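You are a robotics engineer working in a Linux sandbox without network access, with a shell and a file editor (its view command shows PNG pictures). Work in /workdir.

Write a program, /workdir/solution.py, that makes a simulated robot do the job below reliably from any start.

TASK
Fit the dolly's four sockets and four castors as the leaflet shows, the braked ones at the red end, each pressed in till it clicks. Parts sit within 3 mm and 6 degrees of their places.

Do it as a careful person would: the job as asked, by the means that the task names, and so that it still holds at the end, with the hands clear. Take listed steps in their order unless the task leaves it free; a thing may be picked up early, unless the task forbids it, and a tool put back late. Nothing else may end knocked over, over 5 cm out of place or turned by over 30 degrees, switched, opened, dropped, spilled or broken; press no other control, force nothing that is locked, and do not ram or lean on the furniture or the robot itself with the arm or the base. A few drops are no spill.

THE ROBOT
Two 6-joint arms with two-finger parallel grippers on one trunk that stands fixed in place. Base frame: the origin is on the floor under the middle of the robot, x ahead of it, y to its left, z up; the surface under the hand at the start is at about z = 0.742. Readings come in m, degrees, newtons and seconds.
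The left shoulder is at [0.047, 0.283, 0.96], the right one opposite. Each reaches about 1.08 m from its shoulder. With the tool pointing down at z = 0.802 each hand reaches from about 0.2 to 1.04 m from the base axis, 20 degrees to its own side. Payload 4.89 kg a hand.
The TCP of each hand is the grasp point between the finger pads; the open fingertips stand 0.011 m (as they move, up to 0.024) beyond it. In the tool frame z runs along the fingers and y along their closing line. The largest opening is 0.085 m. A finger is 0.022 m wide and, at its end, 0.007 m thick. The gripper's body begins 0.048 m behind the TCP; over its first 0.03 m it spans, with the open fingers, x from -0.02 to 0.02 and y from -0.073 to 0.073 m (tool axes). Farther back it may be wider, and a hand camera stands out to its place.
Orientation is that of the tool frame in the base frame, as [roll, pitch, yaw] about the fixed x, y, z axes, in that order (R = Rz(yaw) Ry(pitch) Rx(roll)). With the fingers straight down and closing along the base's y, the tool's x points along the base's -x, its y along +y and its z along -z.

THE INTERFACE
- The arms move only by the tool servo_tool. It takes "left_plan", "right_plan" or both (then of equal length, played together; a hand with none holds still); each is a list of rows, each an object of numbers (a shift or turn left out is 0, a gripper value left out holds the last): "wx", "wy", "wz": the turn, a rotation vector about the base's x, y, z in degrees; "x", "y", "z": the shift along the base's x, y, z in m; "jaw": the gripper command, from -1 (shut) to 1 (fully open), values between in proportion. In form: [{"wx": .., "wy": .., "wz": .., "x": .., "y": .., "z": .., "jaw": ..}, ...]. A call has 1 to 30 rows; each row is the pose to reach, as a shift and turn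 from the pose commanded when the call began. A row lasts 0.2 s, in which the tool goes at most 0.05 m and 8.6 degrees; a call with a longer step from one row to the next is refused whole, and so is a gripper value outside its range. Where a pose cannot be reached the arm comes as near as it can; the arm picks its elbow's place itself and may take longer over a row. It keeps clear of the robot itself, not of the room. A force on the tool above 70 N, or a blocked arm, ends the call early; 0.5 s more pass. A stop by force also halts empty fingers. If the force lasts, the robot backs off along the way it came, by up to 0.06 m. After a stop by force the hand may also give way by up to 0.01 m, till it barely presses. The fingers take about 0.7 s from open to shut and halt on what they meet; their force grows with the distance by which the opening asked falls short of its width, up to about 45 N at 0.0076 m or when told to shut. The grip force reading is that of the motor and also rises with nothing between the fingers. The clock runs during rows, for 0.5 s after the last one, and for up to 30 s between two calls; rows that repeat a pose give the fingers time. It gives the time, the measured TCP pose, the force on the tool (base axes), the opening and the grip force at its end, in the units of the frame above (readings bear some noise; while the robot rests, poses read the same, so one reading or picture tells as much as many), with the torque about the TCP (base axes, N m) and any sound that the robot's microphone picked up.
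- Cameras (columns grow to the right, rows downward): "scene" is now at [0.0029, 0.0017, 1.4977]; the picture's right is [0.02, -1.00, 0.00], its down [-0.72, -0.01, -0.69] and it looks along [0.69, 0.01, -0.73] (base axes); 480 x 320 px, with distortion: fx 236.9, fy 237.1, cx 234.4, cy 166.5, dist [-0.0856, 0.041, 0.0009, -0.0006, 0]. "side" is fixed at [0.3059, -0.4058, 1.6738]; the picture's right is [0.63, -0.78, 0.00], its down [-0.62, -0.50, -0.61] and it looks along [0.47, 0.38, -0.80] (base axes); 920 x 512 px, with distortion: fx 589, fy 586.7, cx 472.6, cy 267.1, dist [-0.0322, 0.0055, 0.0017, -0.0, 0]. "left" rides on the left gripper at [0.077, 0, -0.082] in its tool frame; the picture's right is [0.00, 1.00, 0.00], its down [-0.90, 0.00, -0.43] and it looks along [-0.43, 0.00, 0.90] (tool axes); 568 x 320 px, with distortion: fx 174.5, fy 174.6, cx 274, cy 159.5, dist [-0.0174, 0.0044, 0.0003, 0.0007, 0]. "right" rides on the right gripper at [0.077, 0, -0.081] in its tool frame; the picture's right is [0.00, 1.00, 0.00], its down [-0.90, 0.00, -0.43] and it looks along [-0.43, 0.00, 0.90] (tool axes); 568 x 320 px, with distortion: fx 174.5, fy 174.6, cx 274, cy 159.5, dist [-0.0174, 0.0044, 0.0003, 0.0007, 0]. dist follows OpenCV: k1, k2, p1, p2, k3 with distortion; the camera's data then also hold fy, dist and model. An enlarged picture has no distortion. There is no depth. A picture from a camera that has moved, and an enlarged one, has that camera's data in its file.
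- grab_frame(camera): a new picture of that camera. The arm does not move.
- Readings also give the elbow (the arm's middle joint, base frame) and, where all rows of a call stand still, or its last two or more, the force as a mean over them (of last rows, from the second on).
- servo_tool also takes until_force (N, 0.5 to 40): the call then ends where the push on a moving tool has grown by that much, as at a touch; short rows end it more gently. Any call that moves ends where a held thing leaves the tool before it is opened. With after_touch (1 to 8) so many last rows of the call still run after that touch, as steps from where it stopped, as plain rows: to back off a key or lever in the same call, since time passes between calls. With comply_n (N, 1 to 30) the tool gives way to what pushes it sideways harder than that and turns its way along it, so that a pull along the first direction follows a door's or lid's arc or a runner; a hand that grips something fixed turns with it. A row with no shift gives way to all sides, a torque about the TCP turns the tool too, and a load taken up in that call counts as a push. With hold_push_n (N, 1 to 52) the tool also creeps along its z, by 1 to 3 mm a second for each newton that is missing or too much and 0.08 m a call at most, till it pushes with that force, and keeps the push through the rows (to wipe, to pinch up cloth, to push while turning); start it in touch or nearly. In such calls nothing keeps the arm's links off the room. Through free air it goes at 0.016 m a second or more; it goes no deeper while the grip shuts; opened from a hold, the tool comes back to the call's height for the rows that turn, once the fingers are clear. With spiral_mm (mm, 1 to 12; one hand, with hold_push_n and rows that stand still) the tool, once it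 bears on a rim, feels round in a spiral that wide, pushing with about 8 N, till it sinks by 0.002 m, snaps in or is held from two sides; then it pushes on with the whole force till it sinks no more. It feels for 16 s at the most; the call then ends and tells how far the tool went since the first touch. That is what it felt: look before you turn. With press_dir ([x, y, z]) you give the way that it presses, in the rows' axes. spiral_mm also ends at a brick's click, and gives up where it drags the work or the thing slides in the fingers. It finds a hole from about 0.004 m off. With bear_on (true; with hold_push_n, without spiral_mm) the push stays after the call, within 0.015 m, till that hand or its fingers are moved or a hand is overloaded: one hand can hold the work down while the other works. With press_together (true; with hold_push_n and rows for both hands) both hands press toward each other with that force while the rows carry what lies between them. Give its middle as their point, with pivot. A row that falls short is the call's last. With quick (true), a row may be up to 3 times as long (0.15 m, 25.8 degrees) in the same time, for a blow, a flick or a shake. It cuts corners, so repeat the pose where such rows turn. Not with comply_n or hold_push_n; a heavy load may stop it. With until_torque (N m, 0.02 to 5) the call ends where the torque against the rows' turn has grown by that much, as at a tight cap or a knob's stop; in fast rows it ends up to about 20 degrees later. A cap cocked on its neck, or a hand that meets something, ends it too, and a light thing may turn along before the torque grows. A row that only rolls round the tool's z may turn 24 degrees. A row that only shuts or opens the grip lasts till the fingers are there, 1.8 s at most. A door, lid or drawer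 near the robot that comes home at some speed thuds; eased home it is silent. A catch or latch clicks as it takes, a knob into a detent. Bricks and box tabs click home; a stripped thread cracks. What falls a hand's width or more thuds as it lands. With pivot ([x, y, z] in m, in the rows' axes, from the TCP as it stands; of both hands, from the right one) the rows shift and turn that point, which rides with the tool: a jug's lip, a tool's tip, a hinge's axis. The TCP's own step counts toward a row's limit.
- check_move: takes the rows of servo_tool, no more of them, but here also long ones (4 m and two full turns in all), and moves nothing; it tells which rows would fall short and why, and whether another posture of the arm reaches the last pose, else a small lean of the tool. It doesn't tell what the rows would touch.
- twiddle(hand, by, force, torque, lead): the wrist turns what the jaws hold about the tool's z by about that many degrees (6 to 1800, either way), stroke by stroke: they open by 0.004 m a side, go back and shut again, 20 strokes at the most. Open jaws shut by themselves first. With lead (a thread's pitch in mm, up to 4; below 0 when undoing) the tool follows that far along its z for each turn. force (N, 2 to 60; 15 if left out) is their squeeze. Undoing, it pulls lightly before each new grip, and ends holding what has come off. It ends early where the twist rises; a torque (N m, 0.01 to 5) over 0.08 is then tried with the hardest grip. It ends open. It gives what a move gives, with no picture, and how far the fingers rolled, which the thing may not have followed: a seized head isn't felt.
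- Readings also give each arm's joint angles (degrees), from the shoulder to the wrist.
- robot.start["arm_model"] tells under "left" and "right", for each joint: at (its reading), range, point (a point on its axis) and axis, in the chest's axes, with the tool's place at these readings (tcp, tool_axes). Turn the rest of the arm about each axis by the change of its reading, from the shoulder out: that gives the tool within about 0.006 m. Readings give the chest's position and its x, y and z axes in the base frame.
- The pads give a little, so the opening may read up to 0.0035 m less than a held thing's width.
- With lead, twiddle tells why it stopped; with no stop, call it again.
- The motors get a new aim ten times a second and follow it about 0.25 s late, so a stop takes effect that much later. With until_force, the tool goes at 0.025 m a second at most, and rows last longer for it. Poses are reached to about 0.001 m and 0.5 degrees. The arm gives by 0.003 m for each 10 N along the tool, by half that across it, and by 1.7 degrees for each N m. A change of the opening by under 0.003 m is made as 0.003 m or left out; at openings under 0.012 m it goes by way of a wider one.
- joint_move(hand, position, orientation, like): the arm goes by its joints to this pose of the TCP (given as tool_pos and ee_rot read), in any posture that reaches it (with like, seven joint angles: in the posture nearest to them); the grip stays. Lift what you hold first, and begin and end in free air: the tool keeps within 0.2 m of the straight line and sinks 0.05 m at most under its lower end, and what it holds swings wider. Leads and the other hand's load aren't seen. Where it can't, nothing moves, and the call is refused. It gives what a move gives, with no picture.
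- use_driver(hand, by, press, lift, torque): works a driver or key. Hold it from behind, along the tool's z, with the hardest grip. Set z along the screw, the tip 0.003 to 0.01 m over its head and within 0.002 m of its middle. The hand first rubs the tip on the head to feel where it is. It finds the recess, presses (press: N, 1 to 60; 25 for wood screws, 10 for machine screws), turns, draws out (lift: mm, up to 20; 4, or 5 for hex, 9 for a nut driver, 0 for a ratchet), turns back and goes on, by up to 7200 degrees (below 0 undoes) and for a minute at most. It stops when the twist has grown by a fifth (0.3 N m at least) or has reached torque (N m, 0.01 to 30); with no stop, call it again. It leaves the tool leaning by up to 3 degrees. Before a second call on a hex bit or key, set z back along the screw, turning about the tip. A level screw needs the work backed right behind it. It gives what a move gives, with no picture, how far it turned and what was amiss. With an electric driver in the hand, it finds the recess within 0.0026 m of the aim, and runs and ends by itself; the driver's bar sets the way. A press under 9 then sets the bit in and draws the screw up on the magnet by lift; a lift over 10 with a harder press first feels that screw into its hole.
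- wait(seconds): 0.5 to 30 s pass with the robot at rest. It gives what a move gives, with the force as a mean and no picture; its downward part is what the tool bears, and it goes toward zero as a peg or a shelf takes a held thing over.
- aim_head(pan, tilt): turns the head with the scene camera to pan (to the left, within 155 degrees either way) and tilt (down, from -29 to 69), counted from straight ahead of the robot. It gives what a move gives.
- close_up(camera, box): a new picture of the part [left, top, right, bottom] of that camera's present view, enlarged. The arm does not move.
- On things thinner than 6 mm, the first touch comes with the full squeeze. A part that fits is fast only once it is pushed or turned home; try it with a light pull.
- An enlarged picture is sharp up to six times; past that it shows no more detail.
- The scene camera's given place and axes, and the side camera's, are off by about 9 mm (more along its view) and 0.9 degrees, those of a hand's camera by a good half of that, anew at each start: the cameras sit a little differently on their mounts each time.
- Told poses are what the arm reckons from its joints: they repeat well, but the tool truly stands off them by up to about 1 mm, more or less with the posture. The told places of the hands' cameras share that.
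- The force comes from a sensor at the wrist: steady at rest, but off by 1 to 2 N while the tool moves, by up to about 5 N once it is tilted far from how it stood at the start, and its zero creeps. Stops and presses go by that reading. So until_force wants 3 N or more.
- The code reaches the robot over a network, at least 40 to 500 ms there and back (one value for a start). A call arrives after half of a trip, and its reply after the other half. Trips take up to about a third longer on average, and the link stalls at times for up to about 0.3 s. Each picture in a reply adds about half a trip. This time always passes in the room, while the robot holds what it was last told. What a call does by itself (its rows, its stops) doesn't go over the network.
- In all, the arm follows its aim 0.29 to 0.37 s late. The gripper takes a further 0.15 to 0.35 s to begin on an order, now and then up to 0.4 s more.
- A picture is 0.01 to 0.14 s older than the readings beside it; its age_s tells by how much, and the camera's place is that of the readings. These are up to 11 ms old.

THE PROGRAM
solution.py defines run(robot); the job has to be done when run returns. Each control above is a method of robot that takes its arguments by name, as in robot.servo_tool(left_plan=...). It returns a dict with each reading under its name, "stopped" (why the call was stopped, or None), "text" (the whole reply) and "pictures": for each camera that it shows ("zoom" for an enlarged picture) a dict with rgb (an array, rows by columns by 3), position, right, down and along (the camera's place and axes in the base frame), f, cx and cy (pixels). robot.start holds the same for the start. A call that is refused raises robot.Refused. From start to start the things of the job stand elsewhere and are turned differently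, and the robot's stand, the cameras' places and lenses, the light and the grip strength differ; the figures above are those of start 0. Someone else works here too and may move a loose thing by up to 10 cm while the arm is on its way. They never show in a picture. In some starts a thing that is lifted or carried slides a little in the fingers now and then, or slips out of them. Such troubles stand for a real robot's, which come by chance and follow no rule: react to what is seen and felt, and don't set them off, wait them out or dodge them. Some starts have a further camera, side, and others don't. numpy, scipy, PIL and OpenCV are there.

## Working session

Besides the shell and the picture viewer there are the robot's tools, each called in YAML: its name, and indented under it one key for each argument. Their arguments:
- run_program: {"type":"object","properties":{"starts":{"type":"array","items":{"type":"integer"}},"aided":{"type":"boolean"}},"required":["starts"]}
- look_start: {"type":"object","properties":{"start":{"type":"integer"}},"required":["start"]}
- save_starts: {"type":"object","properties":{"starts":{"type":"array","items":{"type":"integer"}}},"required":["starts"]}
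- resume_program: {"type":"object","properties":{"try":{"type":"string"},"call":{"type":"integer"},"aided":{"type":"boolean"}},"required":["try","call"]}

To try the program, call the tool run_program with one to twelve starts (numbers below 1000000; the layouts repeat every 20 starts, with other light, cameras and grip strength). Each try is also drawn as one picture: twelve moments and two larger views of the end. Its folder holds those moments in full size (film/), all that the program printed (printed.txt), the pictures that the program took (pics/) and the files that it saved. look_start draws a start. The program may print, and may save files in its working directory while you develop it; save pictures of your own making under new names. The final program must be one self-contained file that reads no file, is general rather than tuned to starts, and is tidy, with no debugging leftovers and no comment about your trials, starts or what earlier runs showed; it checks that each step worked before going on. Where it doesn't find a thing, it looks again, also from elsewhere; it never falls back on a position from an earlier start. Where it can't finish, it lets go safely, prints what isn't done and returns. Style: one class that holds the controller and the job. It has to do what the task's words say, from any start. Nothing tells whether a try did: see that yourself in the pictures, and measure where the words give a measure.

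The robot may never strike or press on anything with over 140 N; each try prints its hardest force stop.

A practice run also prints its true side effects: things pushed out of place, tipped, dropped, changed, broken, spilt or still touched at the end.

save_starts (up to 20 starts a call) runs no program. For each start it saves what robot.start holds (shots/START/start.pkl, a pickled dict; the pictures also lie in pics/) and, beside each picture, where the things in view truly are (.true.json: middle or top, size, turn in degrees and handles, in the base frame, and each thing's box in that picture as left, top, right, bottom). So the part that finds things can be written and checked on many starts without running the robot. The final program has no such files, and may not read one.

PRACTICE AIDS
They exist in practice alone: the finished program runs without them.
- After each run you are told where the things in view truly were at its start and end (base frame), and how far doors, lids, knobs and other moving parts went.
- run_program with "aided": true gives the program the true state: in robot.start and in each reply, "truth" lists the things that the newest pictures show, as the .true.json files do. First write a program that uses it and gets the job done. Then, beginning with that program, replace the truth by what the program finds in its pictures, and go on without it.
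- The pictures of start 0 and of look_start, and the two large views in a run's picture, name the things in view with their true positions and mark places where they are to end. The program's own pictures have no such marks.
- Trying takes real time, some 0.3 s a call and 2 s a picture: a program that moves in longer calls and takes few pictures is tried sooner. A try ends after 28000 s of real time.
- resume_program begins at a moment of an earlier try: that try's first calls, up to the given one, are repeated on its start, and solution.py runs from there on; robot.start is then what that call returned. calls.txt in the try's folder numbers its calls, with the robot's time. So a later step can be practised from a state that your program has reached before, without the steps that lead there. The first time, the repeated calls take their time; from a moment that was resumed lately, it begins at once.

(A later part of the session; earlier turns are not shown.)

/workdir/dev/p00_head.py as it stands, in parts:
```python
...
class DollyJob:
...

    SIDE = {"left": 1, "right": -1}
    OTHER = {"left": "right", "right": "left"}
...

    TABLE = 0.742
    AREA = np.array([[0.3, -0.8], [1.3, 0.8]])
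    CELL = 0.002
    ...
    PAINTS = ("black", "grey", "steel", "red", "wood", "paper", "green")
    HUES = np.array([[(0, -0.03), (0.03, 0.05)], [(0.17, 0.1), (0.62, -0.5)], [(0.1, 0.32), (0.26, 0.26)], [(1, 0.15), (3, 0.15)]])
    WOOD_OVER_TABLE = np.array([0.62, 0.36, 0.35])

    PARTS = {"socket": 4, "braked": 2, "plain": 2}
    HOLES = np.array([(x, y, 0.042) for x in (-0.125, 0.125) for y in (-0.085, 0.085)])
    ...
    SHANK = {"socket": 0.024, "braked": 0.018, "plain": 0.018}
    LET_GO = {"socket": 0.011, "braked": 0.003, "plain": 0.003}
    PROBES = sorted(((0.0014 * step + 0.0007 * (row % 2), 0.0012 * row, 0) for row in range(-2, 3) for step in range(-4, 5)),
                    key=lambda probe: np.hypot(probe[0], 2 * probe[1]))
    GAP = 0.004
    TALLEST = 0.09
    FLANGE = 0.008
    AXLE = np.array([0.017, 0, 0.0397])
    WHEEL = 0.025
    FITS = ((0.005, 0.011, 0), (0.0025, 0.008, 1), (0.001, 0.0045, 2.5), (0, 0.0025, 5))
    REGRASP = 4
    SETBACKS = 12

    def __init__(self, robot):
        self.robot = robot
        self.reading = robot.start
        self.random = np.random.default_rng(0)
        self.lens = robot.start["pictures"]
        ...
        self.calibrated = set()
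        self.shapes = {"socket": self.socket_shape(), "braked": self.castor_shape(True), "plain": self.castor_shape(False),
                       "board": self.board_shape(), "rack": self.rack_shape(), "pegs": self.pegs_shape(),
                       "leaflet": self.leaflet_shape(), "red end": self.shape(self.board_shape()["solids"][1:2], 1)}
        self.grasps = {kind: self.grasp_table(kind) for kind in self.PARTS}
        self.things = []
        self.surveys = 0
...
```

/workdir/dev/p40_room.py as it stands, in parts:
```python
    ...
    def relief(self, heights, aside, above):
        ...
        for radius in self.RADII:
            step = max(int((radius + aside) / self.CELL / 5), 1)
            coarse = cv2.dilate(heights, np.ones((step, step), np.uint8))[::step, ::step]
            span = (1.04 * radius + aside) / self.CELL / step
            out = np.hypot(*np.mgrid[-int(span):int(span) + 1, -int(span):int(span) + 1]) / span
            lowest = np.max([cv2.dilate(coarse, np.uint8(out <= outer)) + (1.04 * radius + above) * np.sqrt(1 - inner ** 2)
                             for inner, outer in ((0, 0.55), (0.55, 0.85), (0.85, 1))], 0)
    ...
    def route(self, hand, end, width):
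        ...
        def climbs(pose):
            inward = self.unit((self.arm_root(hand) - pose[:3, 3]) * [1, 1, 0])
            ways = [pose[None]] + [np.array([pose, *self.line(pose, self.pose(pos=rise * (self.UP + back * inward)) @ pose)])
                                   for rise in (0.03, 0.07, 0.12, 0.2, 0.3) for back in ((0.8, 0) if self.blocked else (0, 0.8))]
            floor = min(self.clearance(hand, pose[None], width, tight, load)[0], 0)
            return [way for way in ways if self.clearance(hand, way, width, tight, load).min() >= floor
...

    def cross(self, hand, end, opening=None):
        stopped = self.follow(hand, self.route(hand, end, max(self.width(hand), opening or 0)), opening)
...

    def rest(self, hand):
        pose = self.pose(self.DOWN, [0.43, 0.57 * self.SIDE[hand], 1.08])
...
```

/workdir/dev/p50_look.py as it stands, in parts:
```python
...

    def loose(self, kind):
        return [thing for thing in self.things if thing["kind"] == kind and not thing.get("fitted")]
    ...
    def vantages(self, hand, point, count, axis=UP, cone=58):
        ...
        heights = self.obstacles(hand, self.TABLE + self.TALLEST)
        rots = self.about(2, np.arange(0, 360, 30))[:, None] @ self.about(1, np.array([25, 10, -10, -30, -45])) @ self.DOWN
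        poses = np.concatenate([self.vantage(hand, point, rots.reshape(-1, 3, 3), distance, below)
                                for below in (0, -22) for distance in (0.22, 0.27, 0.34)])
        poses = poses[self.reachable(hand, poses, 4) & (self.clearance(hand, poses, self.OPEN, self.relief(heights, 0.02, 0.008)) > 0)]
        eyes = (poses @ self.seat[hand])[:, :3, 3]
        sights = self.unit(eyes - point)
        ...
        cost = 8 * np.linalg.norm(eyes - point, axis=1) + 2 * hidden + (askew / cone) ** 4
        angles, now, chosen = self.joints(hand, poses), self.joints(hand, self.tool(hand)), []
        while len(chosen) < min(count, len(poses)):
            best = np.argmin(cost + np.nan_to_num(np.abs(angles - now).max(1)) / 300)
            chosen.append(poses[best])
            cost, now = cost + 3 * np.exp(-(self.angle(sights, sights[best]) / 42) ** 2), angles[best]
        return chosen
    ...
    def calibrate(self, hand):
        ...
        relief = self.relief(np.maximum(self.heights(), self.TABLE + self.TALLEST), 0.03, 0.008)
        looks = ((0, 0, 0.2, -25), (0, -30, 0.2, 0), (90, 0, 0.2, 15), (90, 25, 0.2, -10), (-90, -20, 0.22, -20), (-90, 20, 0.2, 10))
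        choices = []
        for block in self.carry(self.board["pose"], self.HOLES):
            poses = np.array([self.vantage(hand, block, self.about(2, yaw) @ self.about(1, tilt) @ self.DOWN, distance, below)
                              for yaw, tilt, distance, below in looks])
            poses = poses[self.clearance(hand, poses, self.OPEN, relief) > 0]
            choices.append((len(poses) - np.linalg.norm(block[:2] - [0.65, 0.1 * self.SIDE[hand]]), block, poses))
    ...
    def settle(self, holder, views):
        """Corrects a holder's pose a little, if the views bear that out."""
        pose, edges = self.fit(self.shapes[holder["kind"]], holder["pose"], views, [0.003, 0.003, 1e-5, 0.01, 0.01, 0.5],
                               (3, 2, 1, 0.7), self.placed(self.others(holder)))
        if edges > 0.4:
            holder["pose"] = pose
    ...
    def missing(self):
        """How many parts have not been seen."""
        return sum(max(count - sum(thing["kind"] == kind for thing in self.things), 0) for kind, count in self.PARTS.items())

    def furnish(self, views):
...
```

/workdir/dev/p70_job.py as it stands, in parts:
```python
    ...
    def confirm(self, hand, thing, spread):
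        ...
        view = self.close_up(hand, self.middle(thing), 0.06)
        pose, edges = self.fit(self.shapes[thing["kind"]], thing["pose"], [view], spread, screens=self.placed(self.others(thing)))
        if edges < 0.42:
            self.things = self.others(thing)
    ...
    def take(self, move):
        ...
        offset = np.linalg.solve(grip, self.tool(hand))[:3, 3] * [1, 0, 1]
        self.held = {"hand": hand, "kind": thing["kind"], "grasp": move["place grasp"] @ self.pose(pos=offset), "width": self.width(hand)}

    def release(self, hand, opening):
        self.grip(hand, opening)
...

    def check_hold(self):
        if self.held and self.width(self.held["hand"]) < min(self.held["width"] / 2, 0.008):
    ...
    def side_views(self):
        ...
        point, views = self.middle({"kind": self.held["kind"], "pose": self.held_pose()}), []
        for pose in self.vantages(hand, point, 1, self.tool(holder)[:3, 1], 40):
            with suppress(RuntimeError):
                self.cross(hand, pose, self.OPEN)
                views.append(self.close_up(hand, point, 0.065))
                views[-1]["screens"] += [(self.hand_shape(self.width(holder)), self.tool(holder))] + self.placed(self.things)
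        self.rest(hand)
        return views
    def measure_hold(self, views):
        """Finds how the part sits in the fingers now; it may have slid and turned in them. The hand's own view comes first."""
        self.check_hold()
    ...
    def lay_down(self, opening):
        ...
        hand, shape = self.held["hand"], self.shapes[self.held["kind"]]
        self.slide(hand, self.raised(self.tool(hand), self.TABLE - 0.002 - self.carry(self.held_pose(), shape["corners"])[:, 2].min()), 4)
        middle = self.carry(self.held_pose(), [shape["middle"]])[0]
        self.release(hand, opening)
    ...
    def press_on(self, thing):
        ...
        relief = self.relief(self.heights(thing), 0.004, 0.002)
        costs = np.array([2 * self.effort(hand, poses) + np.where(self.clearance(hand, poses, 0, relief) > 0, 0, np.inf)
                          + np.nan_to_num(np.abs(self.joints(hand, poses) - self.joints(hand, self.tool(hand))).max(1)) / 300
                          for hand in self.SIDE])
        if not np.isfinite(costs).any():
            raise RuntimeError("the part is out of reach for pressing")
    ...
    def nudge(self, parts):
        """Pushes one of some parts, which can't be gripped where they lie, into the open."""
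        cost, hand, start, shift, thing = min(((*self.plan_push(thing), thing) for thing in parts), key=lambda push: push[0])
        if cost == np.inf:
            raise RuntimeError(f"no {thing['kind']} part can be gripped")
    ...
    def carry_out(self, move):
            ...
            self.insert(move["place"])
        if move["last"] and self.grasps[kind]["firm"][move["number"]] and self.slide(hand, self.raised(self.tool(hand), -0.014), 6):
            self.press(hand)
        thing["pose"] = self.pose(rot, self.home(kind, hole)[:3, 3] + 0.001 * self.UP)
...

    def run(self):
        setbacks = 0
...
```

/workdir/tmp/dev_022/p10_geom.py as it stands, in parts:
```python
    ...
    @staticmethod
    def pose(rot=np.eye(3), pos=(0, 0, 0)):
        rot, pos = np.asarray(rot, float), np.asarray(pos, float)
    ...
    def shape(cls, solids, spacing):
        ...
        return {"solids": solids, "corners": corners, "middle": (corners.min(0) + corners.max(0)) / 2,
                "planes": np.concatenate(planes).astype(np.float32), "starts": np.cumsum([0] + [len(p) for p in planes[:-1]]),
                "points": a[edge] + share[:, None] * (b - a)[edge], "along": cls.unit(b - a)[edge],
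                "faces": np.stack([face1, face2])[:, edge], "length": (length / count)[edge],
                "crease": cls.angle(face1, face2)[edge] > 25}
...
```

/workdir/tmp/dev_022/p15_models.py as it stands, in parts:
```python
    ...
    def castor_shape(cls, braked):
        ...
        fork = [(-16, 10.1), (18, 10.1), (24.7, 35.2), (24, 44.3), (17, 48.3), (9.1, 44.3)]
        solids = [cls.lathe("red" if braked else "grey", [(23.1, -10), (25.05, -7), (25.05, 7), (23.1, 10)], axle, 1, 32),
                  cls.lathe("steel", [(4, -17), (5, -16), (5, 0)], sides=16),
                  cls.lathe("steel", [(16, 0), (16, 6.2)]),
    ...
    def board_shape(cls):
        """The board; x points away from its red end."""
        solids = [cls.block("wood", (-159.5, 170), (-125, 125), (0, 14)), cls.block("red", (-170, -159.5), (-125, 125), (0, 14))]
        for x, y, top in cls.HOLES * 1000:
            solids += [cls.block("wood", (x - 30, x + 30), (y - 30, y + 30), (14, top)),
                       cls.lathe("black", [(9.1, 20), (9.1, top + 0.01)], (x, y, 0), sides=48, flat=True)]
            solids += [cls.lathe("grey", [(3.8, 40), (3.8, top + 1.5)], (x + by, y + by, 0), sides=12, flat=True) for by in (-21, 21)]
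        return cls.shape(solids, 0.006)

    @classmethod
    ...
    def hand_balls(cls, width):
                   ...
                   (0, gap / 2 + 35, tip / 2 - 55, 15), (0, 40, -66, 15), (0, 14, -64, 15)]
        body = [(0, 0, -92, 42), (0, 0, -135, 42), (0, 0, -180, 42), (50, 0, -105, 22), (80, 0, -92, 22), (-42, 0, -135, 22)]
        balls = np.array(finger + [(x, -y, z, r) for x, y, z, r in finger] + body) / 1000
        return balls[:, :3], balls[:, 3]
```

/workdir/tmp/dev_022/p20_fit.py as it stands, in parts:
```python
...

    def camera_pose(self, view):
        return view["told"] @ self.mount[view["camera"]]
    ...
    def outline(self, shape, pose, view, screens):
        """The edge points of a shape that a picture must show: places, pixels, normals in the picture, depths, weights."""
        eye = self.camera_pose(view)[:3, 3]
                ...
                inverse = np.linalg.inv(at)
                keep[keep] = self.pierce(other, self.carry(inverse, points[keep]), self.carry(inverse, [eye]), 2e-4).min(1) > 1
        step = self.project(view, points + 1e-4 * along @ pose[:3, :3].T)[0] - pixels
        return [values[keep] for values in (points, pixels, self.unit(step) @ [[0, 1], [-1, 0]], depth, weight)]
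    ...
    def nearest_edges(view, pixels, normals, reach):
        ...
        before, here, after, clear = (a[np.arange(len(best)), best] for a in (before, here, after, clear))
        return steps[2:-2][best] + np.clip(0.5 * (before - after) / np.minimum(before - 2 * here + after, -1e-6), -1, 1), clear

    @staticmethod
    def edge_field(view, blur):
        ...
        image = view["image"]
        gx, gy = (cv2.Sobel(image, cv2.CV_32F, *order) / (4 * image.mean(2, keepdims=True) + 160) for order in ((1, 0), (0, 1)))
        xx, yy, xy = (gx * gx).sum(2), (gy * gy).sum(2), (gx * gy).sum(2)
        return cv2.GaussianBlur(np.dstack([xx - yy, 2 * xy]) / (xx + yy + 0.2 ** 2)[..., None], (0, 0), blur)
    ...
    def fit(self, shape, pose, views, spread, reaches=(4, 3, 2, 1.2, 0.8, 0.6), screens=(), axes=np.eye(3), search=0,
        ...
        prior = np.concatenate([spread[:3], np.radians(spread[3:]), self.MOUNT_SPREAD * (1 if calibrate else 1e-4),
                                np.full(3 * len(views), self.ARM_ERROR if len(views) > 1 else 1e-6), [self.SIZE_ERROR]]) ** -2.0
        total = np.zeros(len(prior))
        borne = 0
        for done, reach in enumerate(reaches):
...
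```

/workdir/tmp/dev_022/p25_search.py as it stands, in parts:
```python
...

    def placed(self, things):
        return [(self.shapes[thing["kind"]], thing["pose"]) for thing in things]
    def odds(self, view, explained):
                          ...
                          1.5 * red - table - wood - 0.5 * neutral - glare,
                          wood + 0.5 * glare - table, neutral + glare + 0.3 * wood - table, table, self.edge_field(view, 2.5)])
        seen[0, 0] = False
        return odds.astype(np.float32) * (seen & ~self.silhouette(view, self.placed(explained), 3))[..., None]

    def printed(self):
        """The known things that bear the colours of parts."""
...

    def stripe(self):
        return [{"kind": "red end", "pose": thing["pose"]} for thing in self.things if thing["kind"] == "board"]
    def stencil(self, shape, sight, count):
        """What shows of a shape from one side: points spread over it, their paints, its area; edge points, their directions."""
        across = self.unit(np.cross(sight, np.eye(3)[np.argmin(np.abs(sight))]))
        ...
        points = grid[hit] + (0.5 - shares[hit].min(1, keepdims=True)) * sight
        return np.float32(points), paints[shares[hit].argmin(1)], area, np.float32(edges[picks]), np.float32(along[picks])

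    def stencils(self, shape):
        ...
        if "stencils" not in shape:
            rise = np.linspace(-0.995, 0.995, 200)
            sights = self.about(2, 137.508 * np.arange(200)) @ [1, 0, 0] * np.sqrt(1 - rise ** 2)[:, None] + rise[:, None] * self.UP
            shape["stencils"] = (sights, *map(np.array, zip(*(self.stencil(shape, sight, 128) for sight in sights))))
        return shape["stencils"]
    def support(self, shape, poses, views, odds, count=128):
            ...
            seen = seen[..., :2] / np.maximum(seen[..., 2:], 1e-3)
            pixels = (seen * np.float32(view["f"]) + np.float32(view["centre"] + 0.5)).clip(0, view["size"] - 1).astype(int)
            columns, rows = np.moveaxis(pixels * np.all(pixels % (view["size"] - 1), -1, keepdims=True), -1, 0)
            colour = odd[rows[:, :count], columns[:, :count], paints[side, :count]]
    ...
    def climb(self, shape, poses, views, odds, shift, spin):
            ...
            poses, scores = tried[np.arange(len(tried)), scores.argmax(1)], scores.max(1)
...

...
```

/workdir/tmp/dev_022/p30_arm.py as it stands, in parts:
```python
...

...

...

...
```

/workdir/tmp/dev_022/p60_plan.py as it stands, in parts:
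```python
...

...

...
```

```bash
cd /workdir/dev; python - <<'E'
from sub import sub
f='p00_head.py'
sub(f,'''    SIDE = {"left": 1''','''    # The robot: joint limits that keep an arm off the trunk, and how far cameras and arms may be off.
    SIDE = {"left": 1''')
sub(f,'''    TABLE = 0.742
''','''    # The table, its map, and the hues (log red and blue over green) of table, wood, neutral and red things.
    TABLE = 0.742
''')
sub(f,'''    HUES = np.array([[(0, -0.03), (0.03, 0.05)], [(0.17, 0.1), (0.62, -0.5)], [(0.1, 0.32), (0.26, 0.26)], [(1, 0.15), (3, 0.15)]])
''','''    HUES = np.array([[(0, -0.03), (0.03, 0.05)], [(0.17, 0.1), (0.62, -0.5)], [(0.1, 0.32), (0.26, 0.26)],
                     [(1, 0.15), (3, 0.15)]])
''')
sub(f,'''    PARTS = {"socket": 4''','''    # The kit: holes in the board's frame (the first two at its red end), and the parts that go into them.
    PARTS = {"socket": 4''')
sub(f,'''    LET_GO = {"socket": 0.011, "braked": 0.003, "plain": 0.003}
    PROBES = sorted(((0.0014 * step + 0.0007 * (row % 2), 0.0012 * row, 0) for row in range(-2, 3) for step in range(-4, 5)),
                    key=lambda probe: np.hypot(probe[0], 2 * probe[1]))
    GAP = 0.004
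    TALLEST = 0.09
    FLANGE = 0.008
    AXLE = np.array([0.017, 0, 0.0397])
    WHEEL = 0.025
    FITS = ((0.005, 0.011, 0), (0.0025, 0.008, 1), (0.001, 0.0045, 2.5), (0, 0.0025, 5))
''','''    TALLEST = 0.09
    FLANGE = 0.008
    AXLE = np.array([0.017, 0, 0.0397])
    WHEEL = 0.025

    # The handling: heights for letting go, offsets for finding a hole, and (margin, spare opening, cost) of grasps.
    LET_GO = {"socket": 0.011, "braked": 0.003, "plain": 0.003}
    GAP = 0.004
    PROBES = sorted(((0.0014 * step + 0.0007 * (row % 2), 0.0012 * row, 0) for row in range(-2, 3)
                     for step in range(-4, 5)), key=lambda probe: np.hypot(probe[0], 2 * probe[1]))
    FITS = ((0.005, 0.011, 0), (0.0025, 0.008, 1), (0.001, 0.0045, 2.5), (0, 0.0025, 5))
''')
sub(f,'''        self.shapes = {"socket": self.socket_shape(), "braked": self.castor_shape(True), "plain": self.castor_shape(False),
                       "board": self.board_shape(), "rack": self.rack_shape(), "pegs": self.pegs_shape(),
                       "leaflet": self.leaflet_shape(), "red end": self.shape(self.board_shape()["solids"][1:2], 1)}
''','''        self.shapes = {"socket": self.socket_shape(), "braked": self.castor_shape(True),
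                       "plain": self.castor_shape(False), "board": self.board_shape(), "rack": self.rack_shape(),
                       "pegs": self.pegs_shape(), "leaflet": self.leaflet_shape(),
                       "red end": self.shape(self.board_shape()["solids"][1:2], 1)}
''')
f='p10_geom.py'
sub(f,'''                "planes": np.concatenate(planes).astype(np.float32), "starts": np.cumsum([0] + [len(p) for p in planes[:-1]]),
''','''                "planes": np.concatenate(planes).astype(np.float32),
                "starts": np.cumsum([0] + [len(p) for p in planes[:-1]]),
''')
f='p15_models.py'
sub(f,'''        solids = [cls.lathe("red" if braked else "grey", [(23.1, -10), (25.05, -7), (25.05, 7), (23.1, 10)], axle, 1, 32),
''','''        tread = [(23.1, -10), (25.05, -7), (25.05, 7), (23.1, 10)]
        solids = [cls.lathe("red" if braked else "grey", tread, axle, 1, 32),
''')
sub(f,'''        solids = [cls.block("wood", (-159.5, 170), (-125, 125), (0, 14)), cls.block("red", (-170, -159.5), (-125, 125), (0, 14))]
''','''        solids = [cls.block("wood", (-159.5, 170), (-125, 125), (0, 14)),
                  cls.block("red", (-170, -159.5), (-125, 125), (0, 14))]
''')
sub(f,'''(x + by, y + by, 0), sides=12, flat=True) for by in (-21, 21)]
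''','''(x + by, y + by, 0), sides=12, flat=True)
                       for by in (-21, 21)]
''')
sub(f,'''(50, 0, -105, 22), (80, 0, -92, 22), (-42, 0, -135, 22)]
''','''(50, 0, -105, 22), (80, 0, -92, 22),
                (-42, 0, -135, 22)]
''')
f='p20_fit.py'
sub(f,'''"""The edge points of a shape that a picture must show: places, pixels, normals in the picture, depths, weights."""''',
 '''"""The edge points of a shape that a picture must show: places, pixels, normals, depths and weights."""''')
sub(f,'''                keep[keep] = self.pierce(other, self.carry(inverse, points[keep]), self.carry(inverse, [eye]), 2e-4).min(1) > 1
''','''                shares = self.pierce(other, self.carry(inverse, points[keep]), self.carry(inverse, [eye]), 2e-4)
                keep[keep] = shares.min(1) > 1
''')
sub(f,'''        return steps[2:-2][best] + np.clip(0.5 * (before - after) / np.minimum(before - 2 * here + after, -1e-6), -1, 1), clear
''','''        fraction = np.clip(0.5 * (before - after) / np.minimum(before - 2 * here + after, -1e-6), -1, 1)
        return steps[2:-2][best] + fraction, clear
''')
sub(f,'''        gx, gy = (cv2.Sobel(image, cv2.CV_32F, *order) / (4 * image.mean(2, keepdims=True) + 160) for order in ((1, 0), (0, 1)))
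''','''        level = 4 * image.mean(2, keepdims=True) + 160
        gx, gy = (cv2.Sobel(image, cv2.CV_32F, *order) / level for order in ((1, 0), (0, 1)))
''')
sub(f,'''                                np.full(3 * len(views), self.ARM_ERROR if len(views) > 1 else 1e-6), [self.SIZE_ERROR]]) ** -2.0
''','''                                np.full(3 * len(views), self.ARM_ERROR if len(views) > 1 else 1e-6),
                                [self.SIZE_ERROR]]) ** -2.0
''')
f='p25_search.py'
sub(f,'''                          wood + 0.5 * glare - table, neutral + glare + 0.3 * wood - table, table, self.edge_field(view, 2.5)])
''','''                          wood + 0.5 * glare - table,
                          neutral + glare + 0.3 * wood - table,
                          table,
                          self.edge_field(view, 2.5)])
''')
sub(f,'''"""What shows of a shape from one side: points spread over it, their paints, its area; edge points, their directions."""''',
'''"""What shows of a shape from one side: face points, their paints, the area, edge points, their directions."""''')
sub(f,'''        return np.float32(points), paints[shares[hit].argmin(1)], area, np.float32(edges[picks]), np.float32(along[picks])
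''','''        paints = paints[shares[hit].argmin(1)]
        return np.float32(points), paints, area, np.float32(edges[picks]), np.float32(along[picks])
''')
sub(f,'''            rise = np.linspace(-0.995, 0.995, 200)
            sights = self.about(2, 137.508 * np.arange(200)) @ [1, 0, 0] * np.sqrt(1 - rise ** 2)[:, None] + rise[:, None] * self.UP
''','''            rise = np.linspace(-0.995, 0.995, 200)[:, None]
            sights = self.about(2, 137.508 * np.arange(200)) @ [1, 0, 0] * np.sqrt(1 - rise ** 2) + rise * self.UP
''')
sub(f,'''            pixels = (seen * np.float32(view["f"]) + np.float32(view["centre"] + 0.5)).clip(0, view["size"] - 1).astype(int)
''','''            pixels = seen * np.float32(view["f"]) + np.float32(view["centre"] + 0.5)
            pixels = pixels.clip(0, view["size"] - 1).astype(int)
''')
sub(f,'''            scores = self.support(shape, tried.reshape(-1, 4, 4), views, odds, 48 if keep > 150 else 128).reshape(-1, 12)
''','''            count = 48 if keep > 150 else 128
            scores = self.support(shape, tried.reshape(-1, 4, 4), views, odds, count).reshape(-1, 12)
''')
sub(f,'''        best = self.climb(shape, self.pose(self.about(2, yaws), places), views, odds, [0.025, 0.025, 0], [0, 0, 12])[0][0]
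''','''        guesses = self.pose(self.about(2, yaws), places)
        best = self.climb(shape, guesses, views, odds, [0.025, 0.025, 0], [0, 0, 12])[0][0]
''')
sub(f,'''        pose, edges = max((self.fit(shape, start, views, [0.01, 0.01, 1e-5, 0.01, 0.01, 4], (12, 8, 6, 4, 3), self.placed(self.things))
''','''        spread, screens = [0.01, 0.01, 1e-5, 0.01, 0.01, 4], self.placed(self.things)
        pose, edges = max((self.fit(shape, start, views, spread, (12, 8, 6, 4, 3), screens)
''')
sub(f,'''        return self.shape([self.loft("green", [1000 * np.c_[outline, np.full(len(outline), self.TABLE - dz)] for dz in (0.001, 0)])], 1)
''','''        rings = [1000 * np.c_[outline, np.full(len(outline), self.TABLE - depth)] for depth in (0.001, 0)]
        return self.shape([self.loft("green", rings)], 1)
''')
sub(f,'''        grid = np.moveaxis(np.mgrid[self.AREA[0, 0]:self.AREA[1, 0]:0.005, self.AREA[0, 1]:self.AREA[1, 1]:0.005, self.TABLE:1], 0, -1)[:, :, 0]
        green = np.max([self.sample(view, self.odds(view, [])[..., self.PAINTS.index("green")], grid)[0] for view in views], 0)
''','''        (near, right), (far, left) = self.AREA
        grid = np.moveaxis(np.mgrid[near:far:0.005, right:left:0.005, self.TABLE:1], 0, -1)[:, :, 0]
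        paint = self.PAINTS.index("green")
        green = np.max([self.sample(view, self.odds(view, [])[..., paint], grid)[0] for view in views], 0)
''')
sub(f,'''        grid = np.moveaxis(np.mgrid[low[0]:high[0]:step, low[1]:high[1]:step, 0.014:0.08:0.009], 0, -1) + self.TABLE * self.UP
''','''        grid = np.mgrid[low[0]:high[0]:step, low[1]:high[1]:step, 0.014:0.08:0.009]
        grid = np.moveaxis(grid, 0, -1) + self.TABLE * self.UP
        paints = [self.PAINTS.index("grey"), self.PAINTS.index("red")]
''')
sub(f,'''            likeness = cv2.GaussianBlur(self.odds(view, self.printed())[..., [1, 3]].max(2).clip(0, 1), (0, 0), 0.007 / pitch)
''','''            likeness = self.odds(view, self.printed())[..., paints].max(2).clip(0, 1)
            likeness = cv2.GaussianBlur(likeness, (0, 0), 0.007 / pitch)
''')
f='p30_arm.py'
sub(f,'''            heading = np.arctan2(wrist[..., 1], wrist[..., 0]) + side * np.arcsin(0.134 / np.hypot(wrist[..., 0], wrist[..., 1]))
''','''            offset = np.arcsin(0.134 / np.hypot(wrist[..., 0], wrist[..., 1]))
            heading = np.arctan2(wrist[..., 1], wrist[..., 0]) + side * offset
''')
sub(f,'''            angles = np.degrees(np.stack([
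                -side * heading, shoulder, elbow, shoulder + elbow - np.arctan2(-link[..., 2], np.sum(link * ahead, -1)),
                np.arccos(np.clip(side * np.sum(z * across, -1), -1, 1)),
                side * np.arctan2(-np.sum(x * np.cross(link, z), -1), -np.sum(x * link, -1))], -1))
        return angles
''','''            pitch = shoulder + elbow - np.arctan2(-link[..., 2], np.sum(link * ahead, -1))
            lean = np.arccos(np.clip(side * np.sum(z * across, -1), -1, 1))
            roll = side * np.arctan2(-np.sum(x * np.cross(link, z), -1), -np.sum(x * link, -1))
        return np.degrees(np.stack([-side * heading, shoulder, elbow, pitch, lean, roll], -1))
''')
sub(f,'''        rows = np.cumsum(np.maximum(np.linalg.norm(np.diff(poses[:, :3, 3], axis=0), axis=1) / 0.04, np.degrees(spins) / 7))
''','''        shifts = np.linalg.norm(np.diff(poses[:, :3, 3], axis=0), axis=1)
        rows = np.cumsum(np.maximum(shifts / 0.04, np.degrees(spins) / 7))
''')
f='p40_room.py'
sub(f,'''            step = max(int((radius + aside) / self.CELL / 5), 1)
''','''            step, height = max(int((radius + aside) / self.CELL / 5), 1), 1.04 * radius + above
''')
sub(f,'''(1.04 * radius + above) * np.sqrt(1 - inner ** 2)''','''height * np.sqrt(1 - inner ** 2)''')
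sub(f,'''            ways = [pose[None]] + [np.array([pose, *self.line(pose, self.pose(pos=rise * (self.UP + back * inward)) @ pose)])
                                   for rise in (0.03, 0.07, 0.12, 0.2, 0.3) for back in ((0.8, 0) if self.blocked else (0, 0.8))]
''','''            shifts = [rise * (self.UP + back * inward) for rise in (0.03, 0.07, 0.12, 0.2, 0.3)
                      for back in ((0.8, 0) if self.blocked else (0, 0.8))]
            ways = [pose[None]] + [np.array([pose, *self.line(pose, self.pose(pos=shift) @ pose)]) for shift in shifts]
''')
f='p50_look.py'
sub(f,'''        rots = self.about(2, np.arange(0, 360, 30))[:, None] @ self.about(1, np.array([25, 10, -10, -30, -45])) @ self.DOWN
''','''        tilts = self.about(1, np.array([25, 10, -10, -30, -45]))
        rots = self.about(2, np.arange(0, 360, 30))[:, None] @ tilts @ self.DOWN
''')
sub(f,'''        poses = poses[self.reachable(hand, poses, 4) & (self.clearance(hand, poses, self.OPEN, self.relief(heights, 0.02, 0.008)) > 0)]
''','''        free = self.clearance(hand, poses, self.OPEN, self.relief(heights, 0.02, 0.008)) > 0
        poses = poses[self.reachable(hand, poses, 4) & free]
''')
sub(f,'''(90, 25, 0.2, -10), (-90, -20, 0.22, -20), (-90, 20, 0.2, 10))
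''','''(90, 25, 0.2, -10),
                 (-90, -20, 0.22, -20), (-90, 20, 0.2, 10))
''')
sub(f,'''            poses = np.array([self.vantage(hand, block, self.about(2, yaw) @ self.about(1, tilt) @ self.DOWN, distance, below)
                              for yaw, tilt, distance, below in looks])
''','''            poses = np.array([self.vantage(hand, block, self.about(2, yaw) @ self.about(1, tilt) @ self.DOWN, *sight)
                              for yaw, tilt, *sight in looks])
''')
sub(f,'''        pose, edges = self.fit(self.shapes[holder["kind"]], holder["pose"], views, [0.003, 0.003, 1e-5, 0.01, 0.01, 0.5],
                               (3, 2, 1, 0.7), self.placed(self.others(holder)))
''','''        spread, screens = [0.003, 0.003, 1e-5, 0.01, 0.01, 0.5], self.placed(self.others(holder))
        pose, edges = self.fit(self.shapes[holder["kind"]], holder["pose"], views, spread, (3, 2, 1, 0.7), screens)
''')
sub(f,'''        return sum(max(count - sum(thing["kind"] == kind for thing in self.things), 0) for kind, count in self.PARTS.items())
''','''        seen = [thing["kind"] for thing in self.things]
        return sum(max(count - seen.count(kind), 0) for kind, count in self.PARTS.items())
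''')
f='p60_plan.py'
sub(f,'''"""Where a part can be pinched: middle (mm), closing axis, width (mm), and depths behind the fingertips (mm) with their costs."""''',
'''"""Where a part can be pinched (mm): middle, closing axis, width, and depths in the fingers with their costs."""''')
sub(f,'''                + [(1000 * self.AXLE, self.about(1, turn) @ x, 50, {12: 0.3 + abs(turn) / 40, 6.5: 0.6 + abs(turn) / 40})
                   for turn in range(-45, 46, 15)]
''','''                + [(1000 * self.AXLE, self.about(1, turn) @ x, 50,
                    {12: 0.3 + abs(turn) / 40, 6.5: 0.6 + abs(turn) / 40}) for turn in range(-45, 46, 15)]
''')
sub(f,'''"""Tool poses in a part's frame at which the hand itself stays clear of it, each with those alike by symmetry."""''',
'''"""Tool poses in a part's frame that keep the hand clear of it, each with those alike by symmetry."""''')
sub(f,'''        return [values.swapaxes(0, 1) for values in (costs.min(3), tools, np.take_along_axis(openings, best, 3)[..., 0])]
''','''        openings = np.take_along_axis(openings, best, 3)[..., 0]
        return [values.swapaxes(0, 1) for values in (costs.min(3), tools, openings)]
''')
sub(f,'''        return [hole for hole in range(len(self.HOLES)) if hole not in taken and (not castor or ("socket", hole) in self.fitted)]
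''','''        return [hole for hole in range(len(self.HOLES))
                if hole not in taken and (not castor or ("socket", hole) in self.fitted)]
''')
sub(f,'''        for things, detours, aside, limit in ((parts, False, False, 5), (parts, True, False, 32), (neighbours, True, True, 16)):
            move = min((self.plan(thing, detours, aside) for thing in things), key=lambda move: move["cost"], default=None)
''','''        stages = ((parts, False, False, 5), (parts, True, False, 32), (neighbours, True, True, 16))
        for things, detours, aside, limit in stages:
            moves = [self.plan(thing, detours, aside) for thing in things]
            move = min(moves, key=lambda move: move["cost"], default=None)
''')
sub(f,'''        edges = np.c_[-np.sign(rots[:, 2, 0]) * (tilts != 0) * 0.009, 0 * tilts, np.full(len(tilts), self.fingertips(0))]
''','''        lower = -np.sign(rots[:, 2, 0]) * (tilts != 0)
        edges = np.c_[0.009 * lower, 0 * tilts, np.full(len(tilts), self.fingertips(0))]
''')
sub(f,'''                    free = np.minimum(self.clearance(hand, starts, 0, beside), self.clearance(hand, stroke, 0, behind).min(0))
''','''                    free = np.minimum(self.clearance(hand, starts, 0, beside),
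                                      self.clearance(hand, stroke, 0, behind).min(0))
''')
f='p70_job.py'
sub(f,'''        pose, edges = self.fit(self.shapes[thing["kind"]], thing["pose"], [view], spread, screens=self.placed(self.others(thing)))
''','''        screens = self.placed(self.others(thing))
        pose, edges = self.fit(self.shapes[thing["kind"]], thing["pose"], [view], spread, screens=screens)
''')
sub(f,'''"grasp": move["place grasp"] @ self.pose(pos=offset), "width": self.width(hand)}
''','''"grasp": move["place grasp"] @ self.pose(pos=offset),
                     "width": self.width(hand)}
''')
sub(f,'''                views[-1]["screens"] += [(self.hand_shape(self.width(holder)), self.tool(holder))] + self.placed(self.things)
''','''                views[-1]["screens"] += screens
''')
sub(f,'''        for pose in self.vantages(hand, point, 1, self.tool(holder)[:3, 1], 40):
''','''        screens = [(self.hand_shape(self.width(holder)), self.tool(holder))] + self.placed(self.things)
        for pose in self.vantages(hand, point, 1, self.tool(holder)[:3, 1], 40):
''')
sub(f,'''"""Finds how the part sits in the fingers now; it may have slid and turned in them. The hand's own view comes first."""''',
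'''"""Finds how the part sits in the fingers now; it may have slid and turned in them."""''')
sub(f,'''        self.slide(hand, self.raised(self.tool(hand), self.TABLE - 0.002 - self.carry(self.held_pose(), shape["corners"])[:, 2].min()), 4)
''','''        lowest = self.carry(self.held_pose(), shape["corners"])[:, 2].min()
        self.slide(hand, self.raised(self.tool(hand), self.TABLE - 0.002 - lowest), 4)
''')
sub(f,'''        costs = np.array([2 * self.effort(hand, poses) + np.where(self.clearance(hand, poses, 0, relief) > 0, 0, np.inf)
                          + np.nan_to_num(np.abs(self.joints(hand, poses) - self.joints(hand, self.tool(hand))).max(1)) / 300
                          for hand in self.SIDE])
''','''        costs = np.array([2 * self.effort(hand, poses) + np.where(self.clearance(hand, poses, 0, relief) > 0, 0, np.inf)
                          + self.joint_way(hand, self.tool(hand), poses) / 300 for hand in self.SIDE])
''')
sub('p30_arm.py','''    def reachable(self''','''    def joint_way(self, hand, start, poses):
        """How far the busiest joint turns from one tool pose to each of some others."""
        return np.nan_to_num(np.abs(self.joints(hand, poses) - self.joints(hand, start)).max(1))

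    def reachable(self''')
sub('p50_look.py','''        angles, now, chosen = self.joints(hand, poses), self.joints(hand, self.tool(hand)), []
''','''        now, chosen = self.tool(hand), []
''')
sub('p50_look.py','''np.nan_to_num(np.abs(angles - now).max(1)) / 300)''','''self.joint_way(hand, now, poses) / 300)''')
sub('p50_look.py','''** 2), angles[best]''','''** 2), poses[best]''')
sub(f,'''        cost, hand, start, shift, thing = min(((*self.plan_push(thing), thing) for thing in parts), key=lambda push: push[0])
''','''        pushes = [(*self.plan_push(thing), thing) for thing in parts]
        cost, hand, start, shift, thing = min(pushes, key=lambda push: push[0])
''')
sub(f,'''        if move["last"] and self.grasps[kind]["firm"][move["number"]] and self.slide(hand, self.raised(self.tool(hand), -0.014), 6):
''','''        firm = self.grasps[kind]["firm"][move["number"]]
        if move["last"] and firm and self.slide(hand, self.raised(self.tool(hand), -0.014), 6):
''')
sub(f,'''        with suppress(RuntimeError):
            self.check_hold()
            self.slide(hand, self.raised(self.tool(hand), 0.03))
            self.travel(hand, self.raised(poses[np.argmin(np.minimum(self.effort(hand, poses), 20) + 500 * sunk)], 0.05))
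''','''        best = poses[np.argmin(np.minimum(self.effort(hand, poses), 20) + 500 * sunk)]
        with suppress(RuntimeError):
            self.check_hold()
            self.slide(hand, self.raised(self.tool(hand), 0.03))
            self.travel(hand, self.raised(best, 0.05))
''')
E
cd ..; ./build.sh zz_run.py; awk 'length>120{print NR": "length": "$0}' solution.py; python - <<'E'
import ast
t=ast.parse(open('/workdir/solution.py').read())
print([f.name for c in t.body if isinstance(c,ast.ClassDef) for f in c.body if isinstance(f,ast.FunctionDef) and not ast.get_docstring(f)])
E
```

```text
['__init__', 'pose', 'unit', 'raised', 'block', 'camera_pose', 'placed', 'stripe', 'call', 'tool', 'width', 'force', 'arm_root', 'jaw', 'grip', 'told_pose', 'others', 'cross', 'rest', 'middle', 'loose', 'look', 'release', 'held_pose', 'check_hold', 'run']
```

```bash
cd /workdir/dev; python - <<'E'
from sub import sub
def doc(f,sig,text): sub(f,sig+'\n',sig+'\n        """'+text+'"""\n')
doc('p10_geom.py','    def pose(rot=np.eye(3), pos=(0, 0, 0)):','4 x 4 poses from rotations and positions; both may be stacked.')
doc('p20_fit.py','    def camera_pose(self, view):','Where the camera of a view truly was: its told pose, corrected for how it sits on its mount.')
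doc('p25_search.py','    def placed(self, things):','The shape and the pose of each thing.')
doc('p25_search.py','    def stripe(self):',"The board's red end as a thing, if the board is known.")
doc('p30_arm.py','    def call(self, control, **arguments):','Works a control of the robot, keeps its readings, and listens for a click.')
doc('p30_arm.py','    def told_pose(self, picture):',"The camera's pose as a picture's data give it.")
doc('p40_room.py','    def cross(self, hand, end, opening=None):','Takes a hand along a free way to a pose, and checks that it arrived with its load.')
doc('p40_room.py','    def rest(self, hand):','Takes a hand out of the way, high up at its own side.')
doc('p50_look.py','    def loose(self, kind):','The known parts of a kind that are not fitted yet.')
doc('p70_job.py','    def release(self, hand, opening):','Opens the fingers and draws them back.')
doc('p70_job.py','    def check_hold(self):','Raises if the fingers have shut where the held part should be.')
doc('p70_job.py','    def run(self):','Surveys and assembles, anew after each setback, and ends with the hands empty and clear.')
E
cd ..; ./build.sh zz_run.py; python -c "import solution"; python tmp/p2.py 022_start518 022_start503 2>&1 | tail -3; cat runs/023_start607/printed.txt | head; tail -3 runs/023_start607/calls.txt; ls runs/023_start607/film | head -20
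```

```text
022_start518 [ 0.69 -0.06] sL0 sL0 sL0 sL0 bR1 bR8~ bL-1 pR1 pR23_ pR8~ pR-1 14
022_start503 [0.67 0.04] sL0 sL0 sL0 sL0 bL8~ bL-1 bR15_ bL7~ bL-1 pR19_ pL7~ pL-1 pR20_ pL7~ pL-1 28

374 904.0 s servo_tool
375 907.3 s servo_tool
376 910.5 s servo_tool
00_0s.png
01_27s.png
02_72s.png
03_113s.png
04_144s.png
05_216s.png
06_283s.png
07_396s.png
08_491s.png
09_616s.png
10_853s.png
11_911s.png
```

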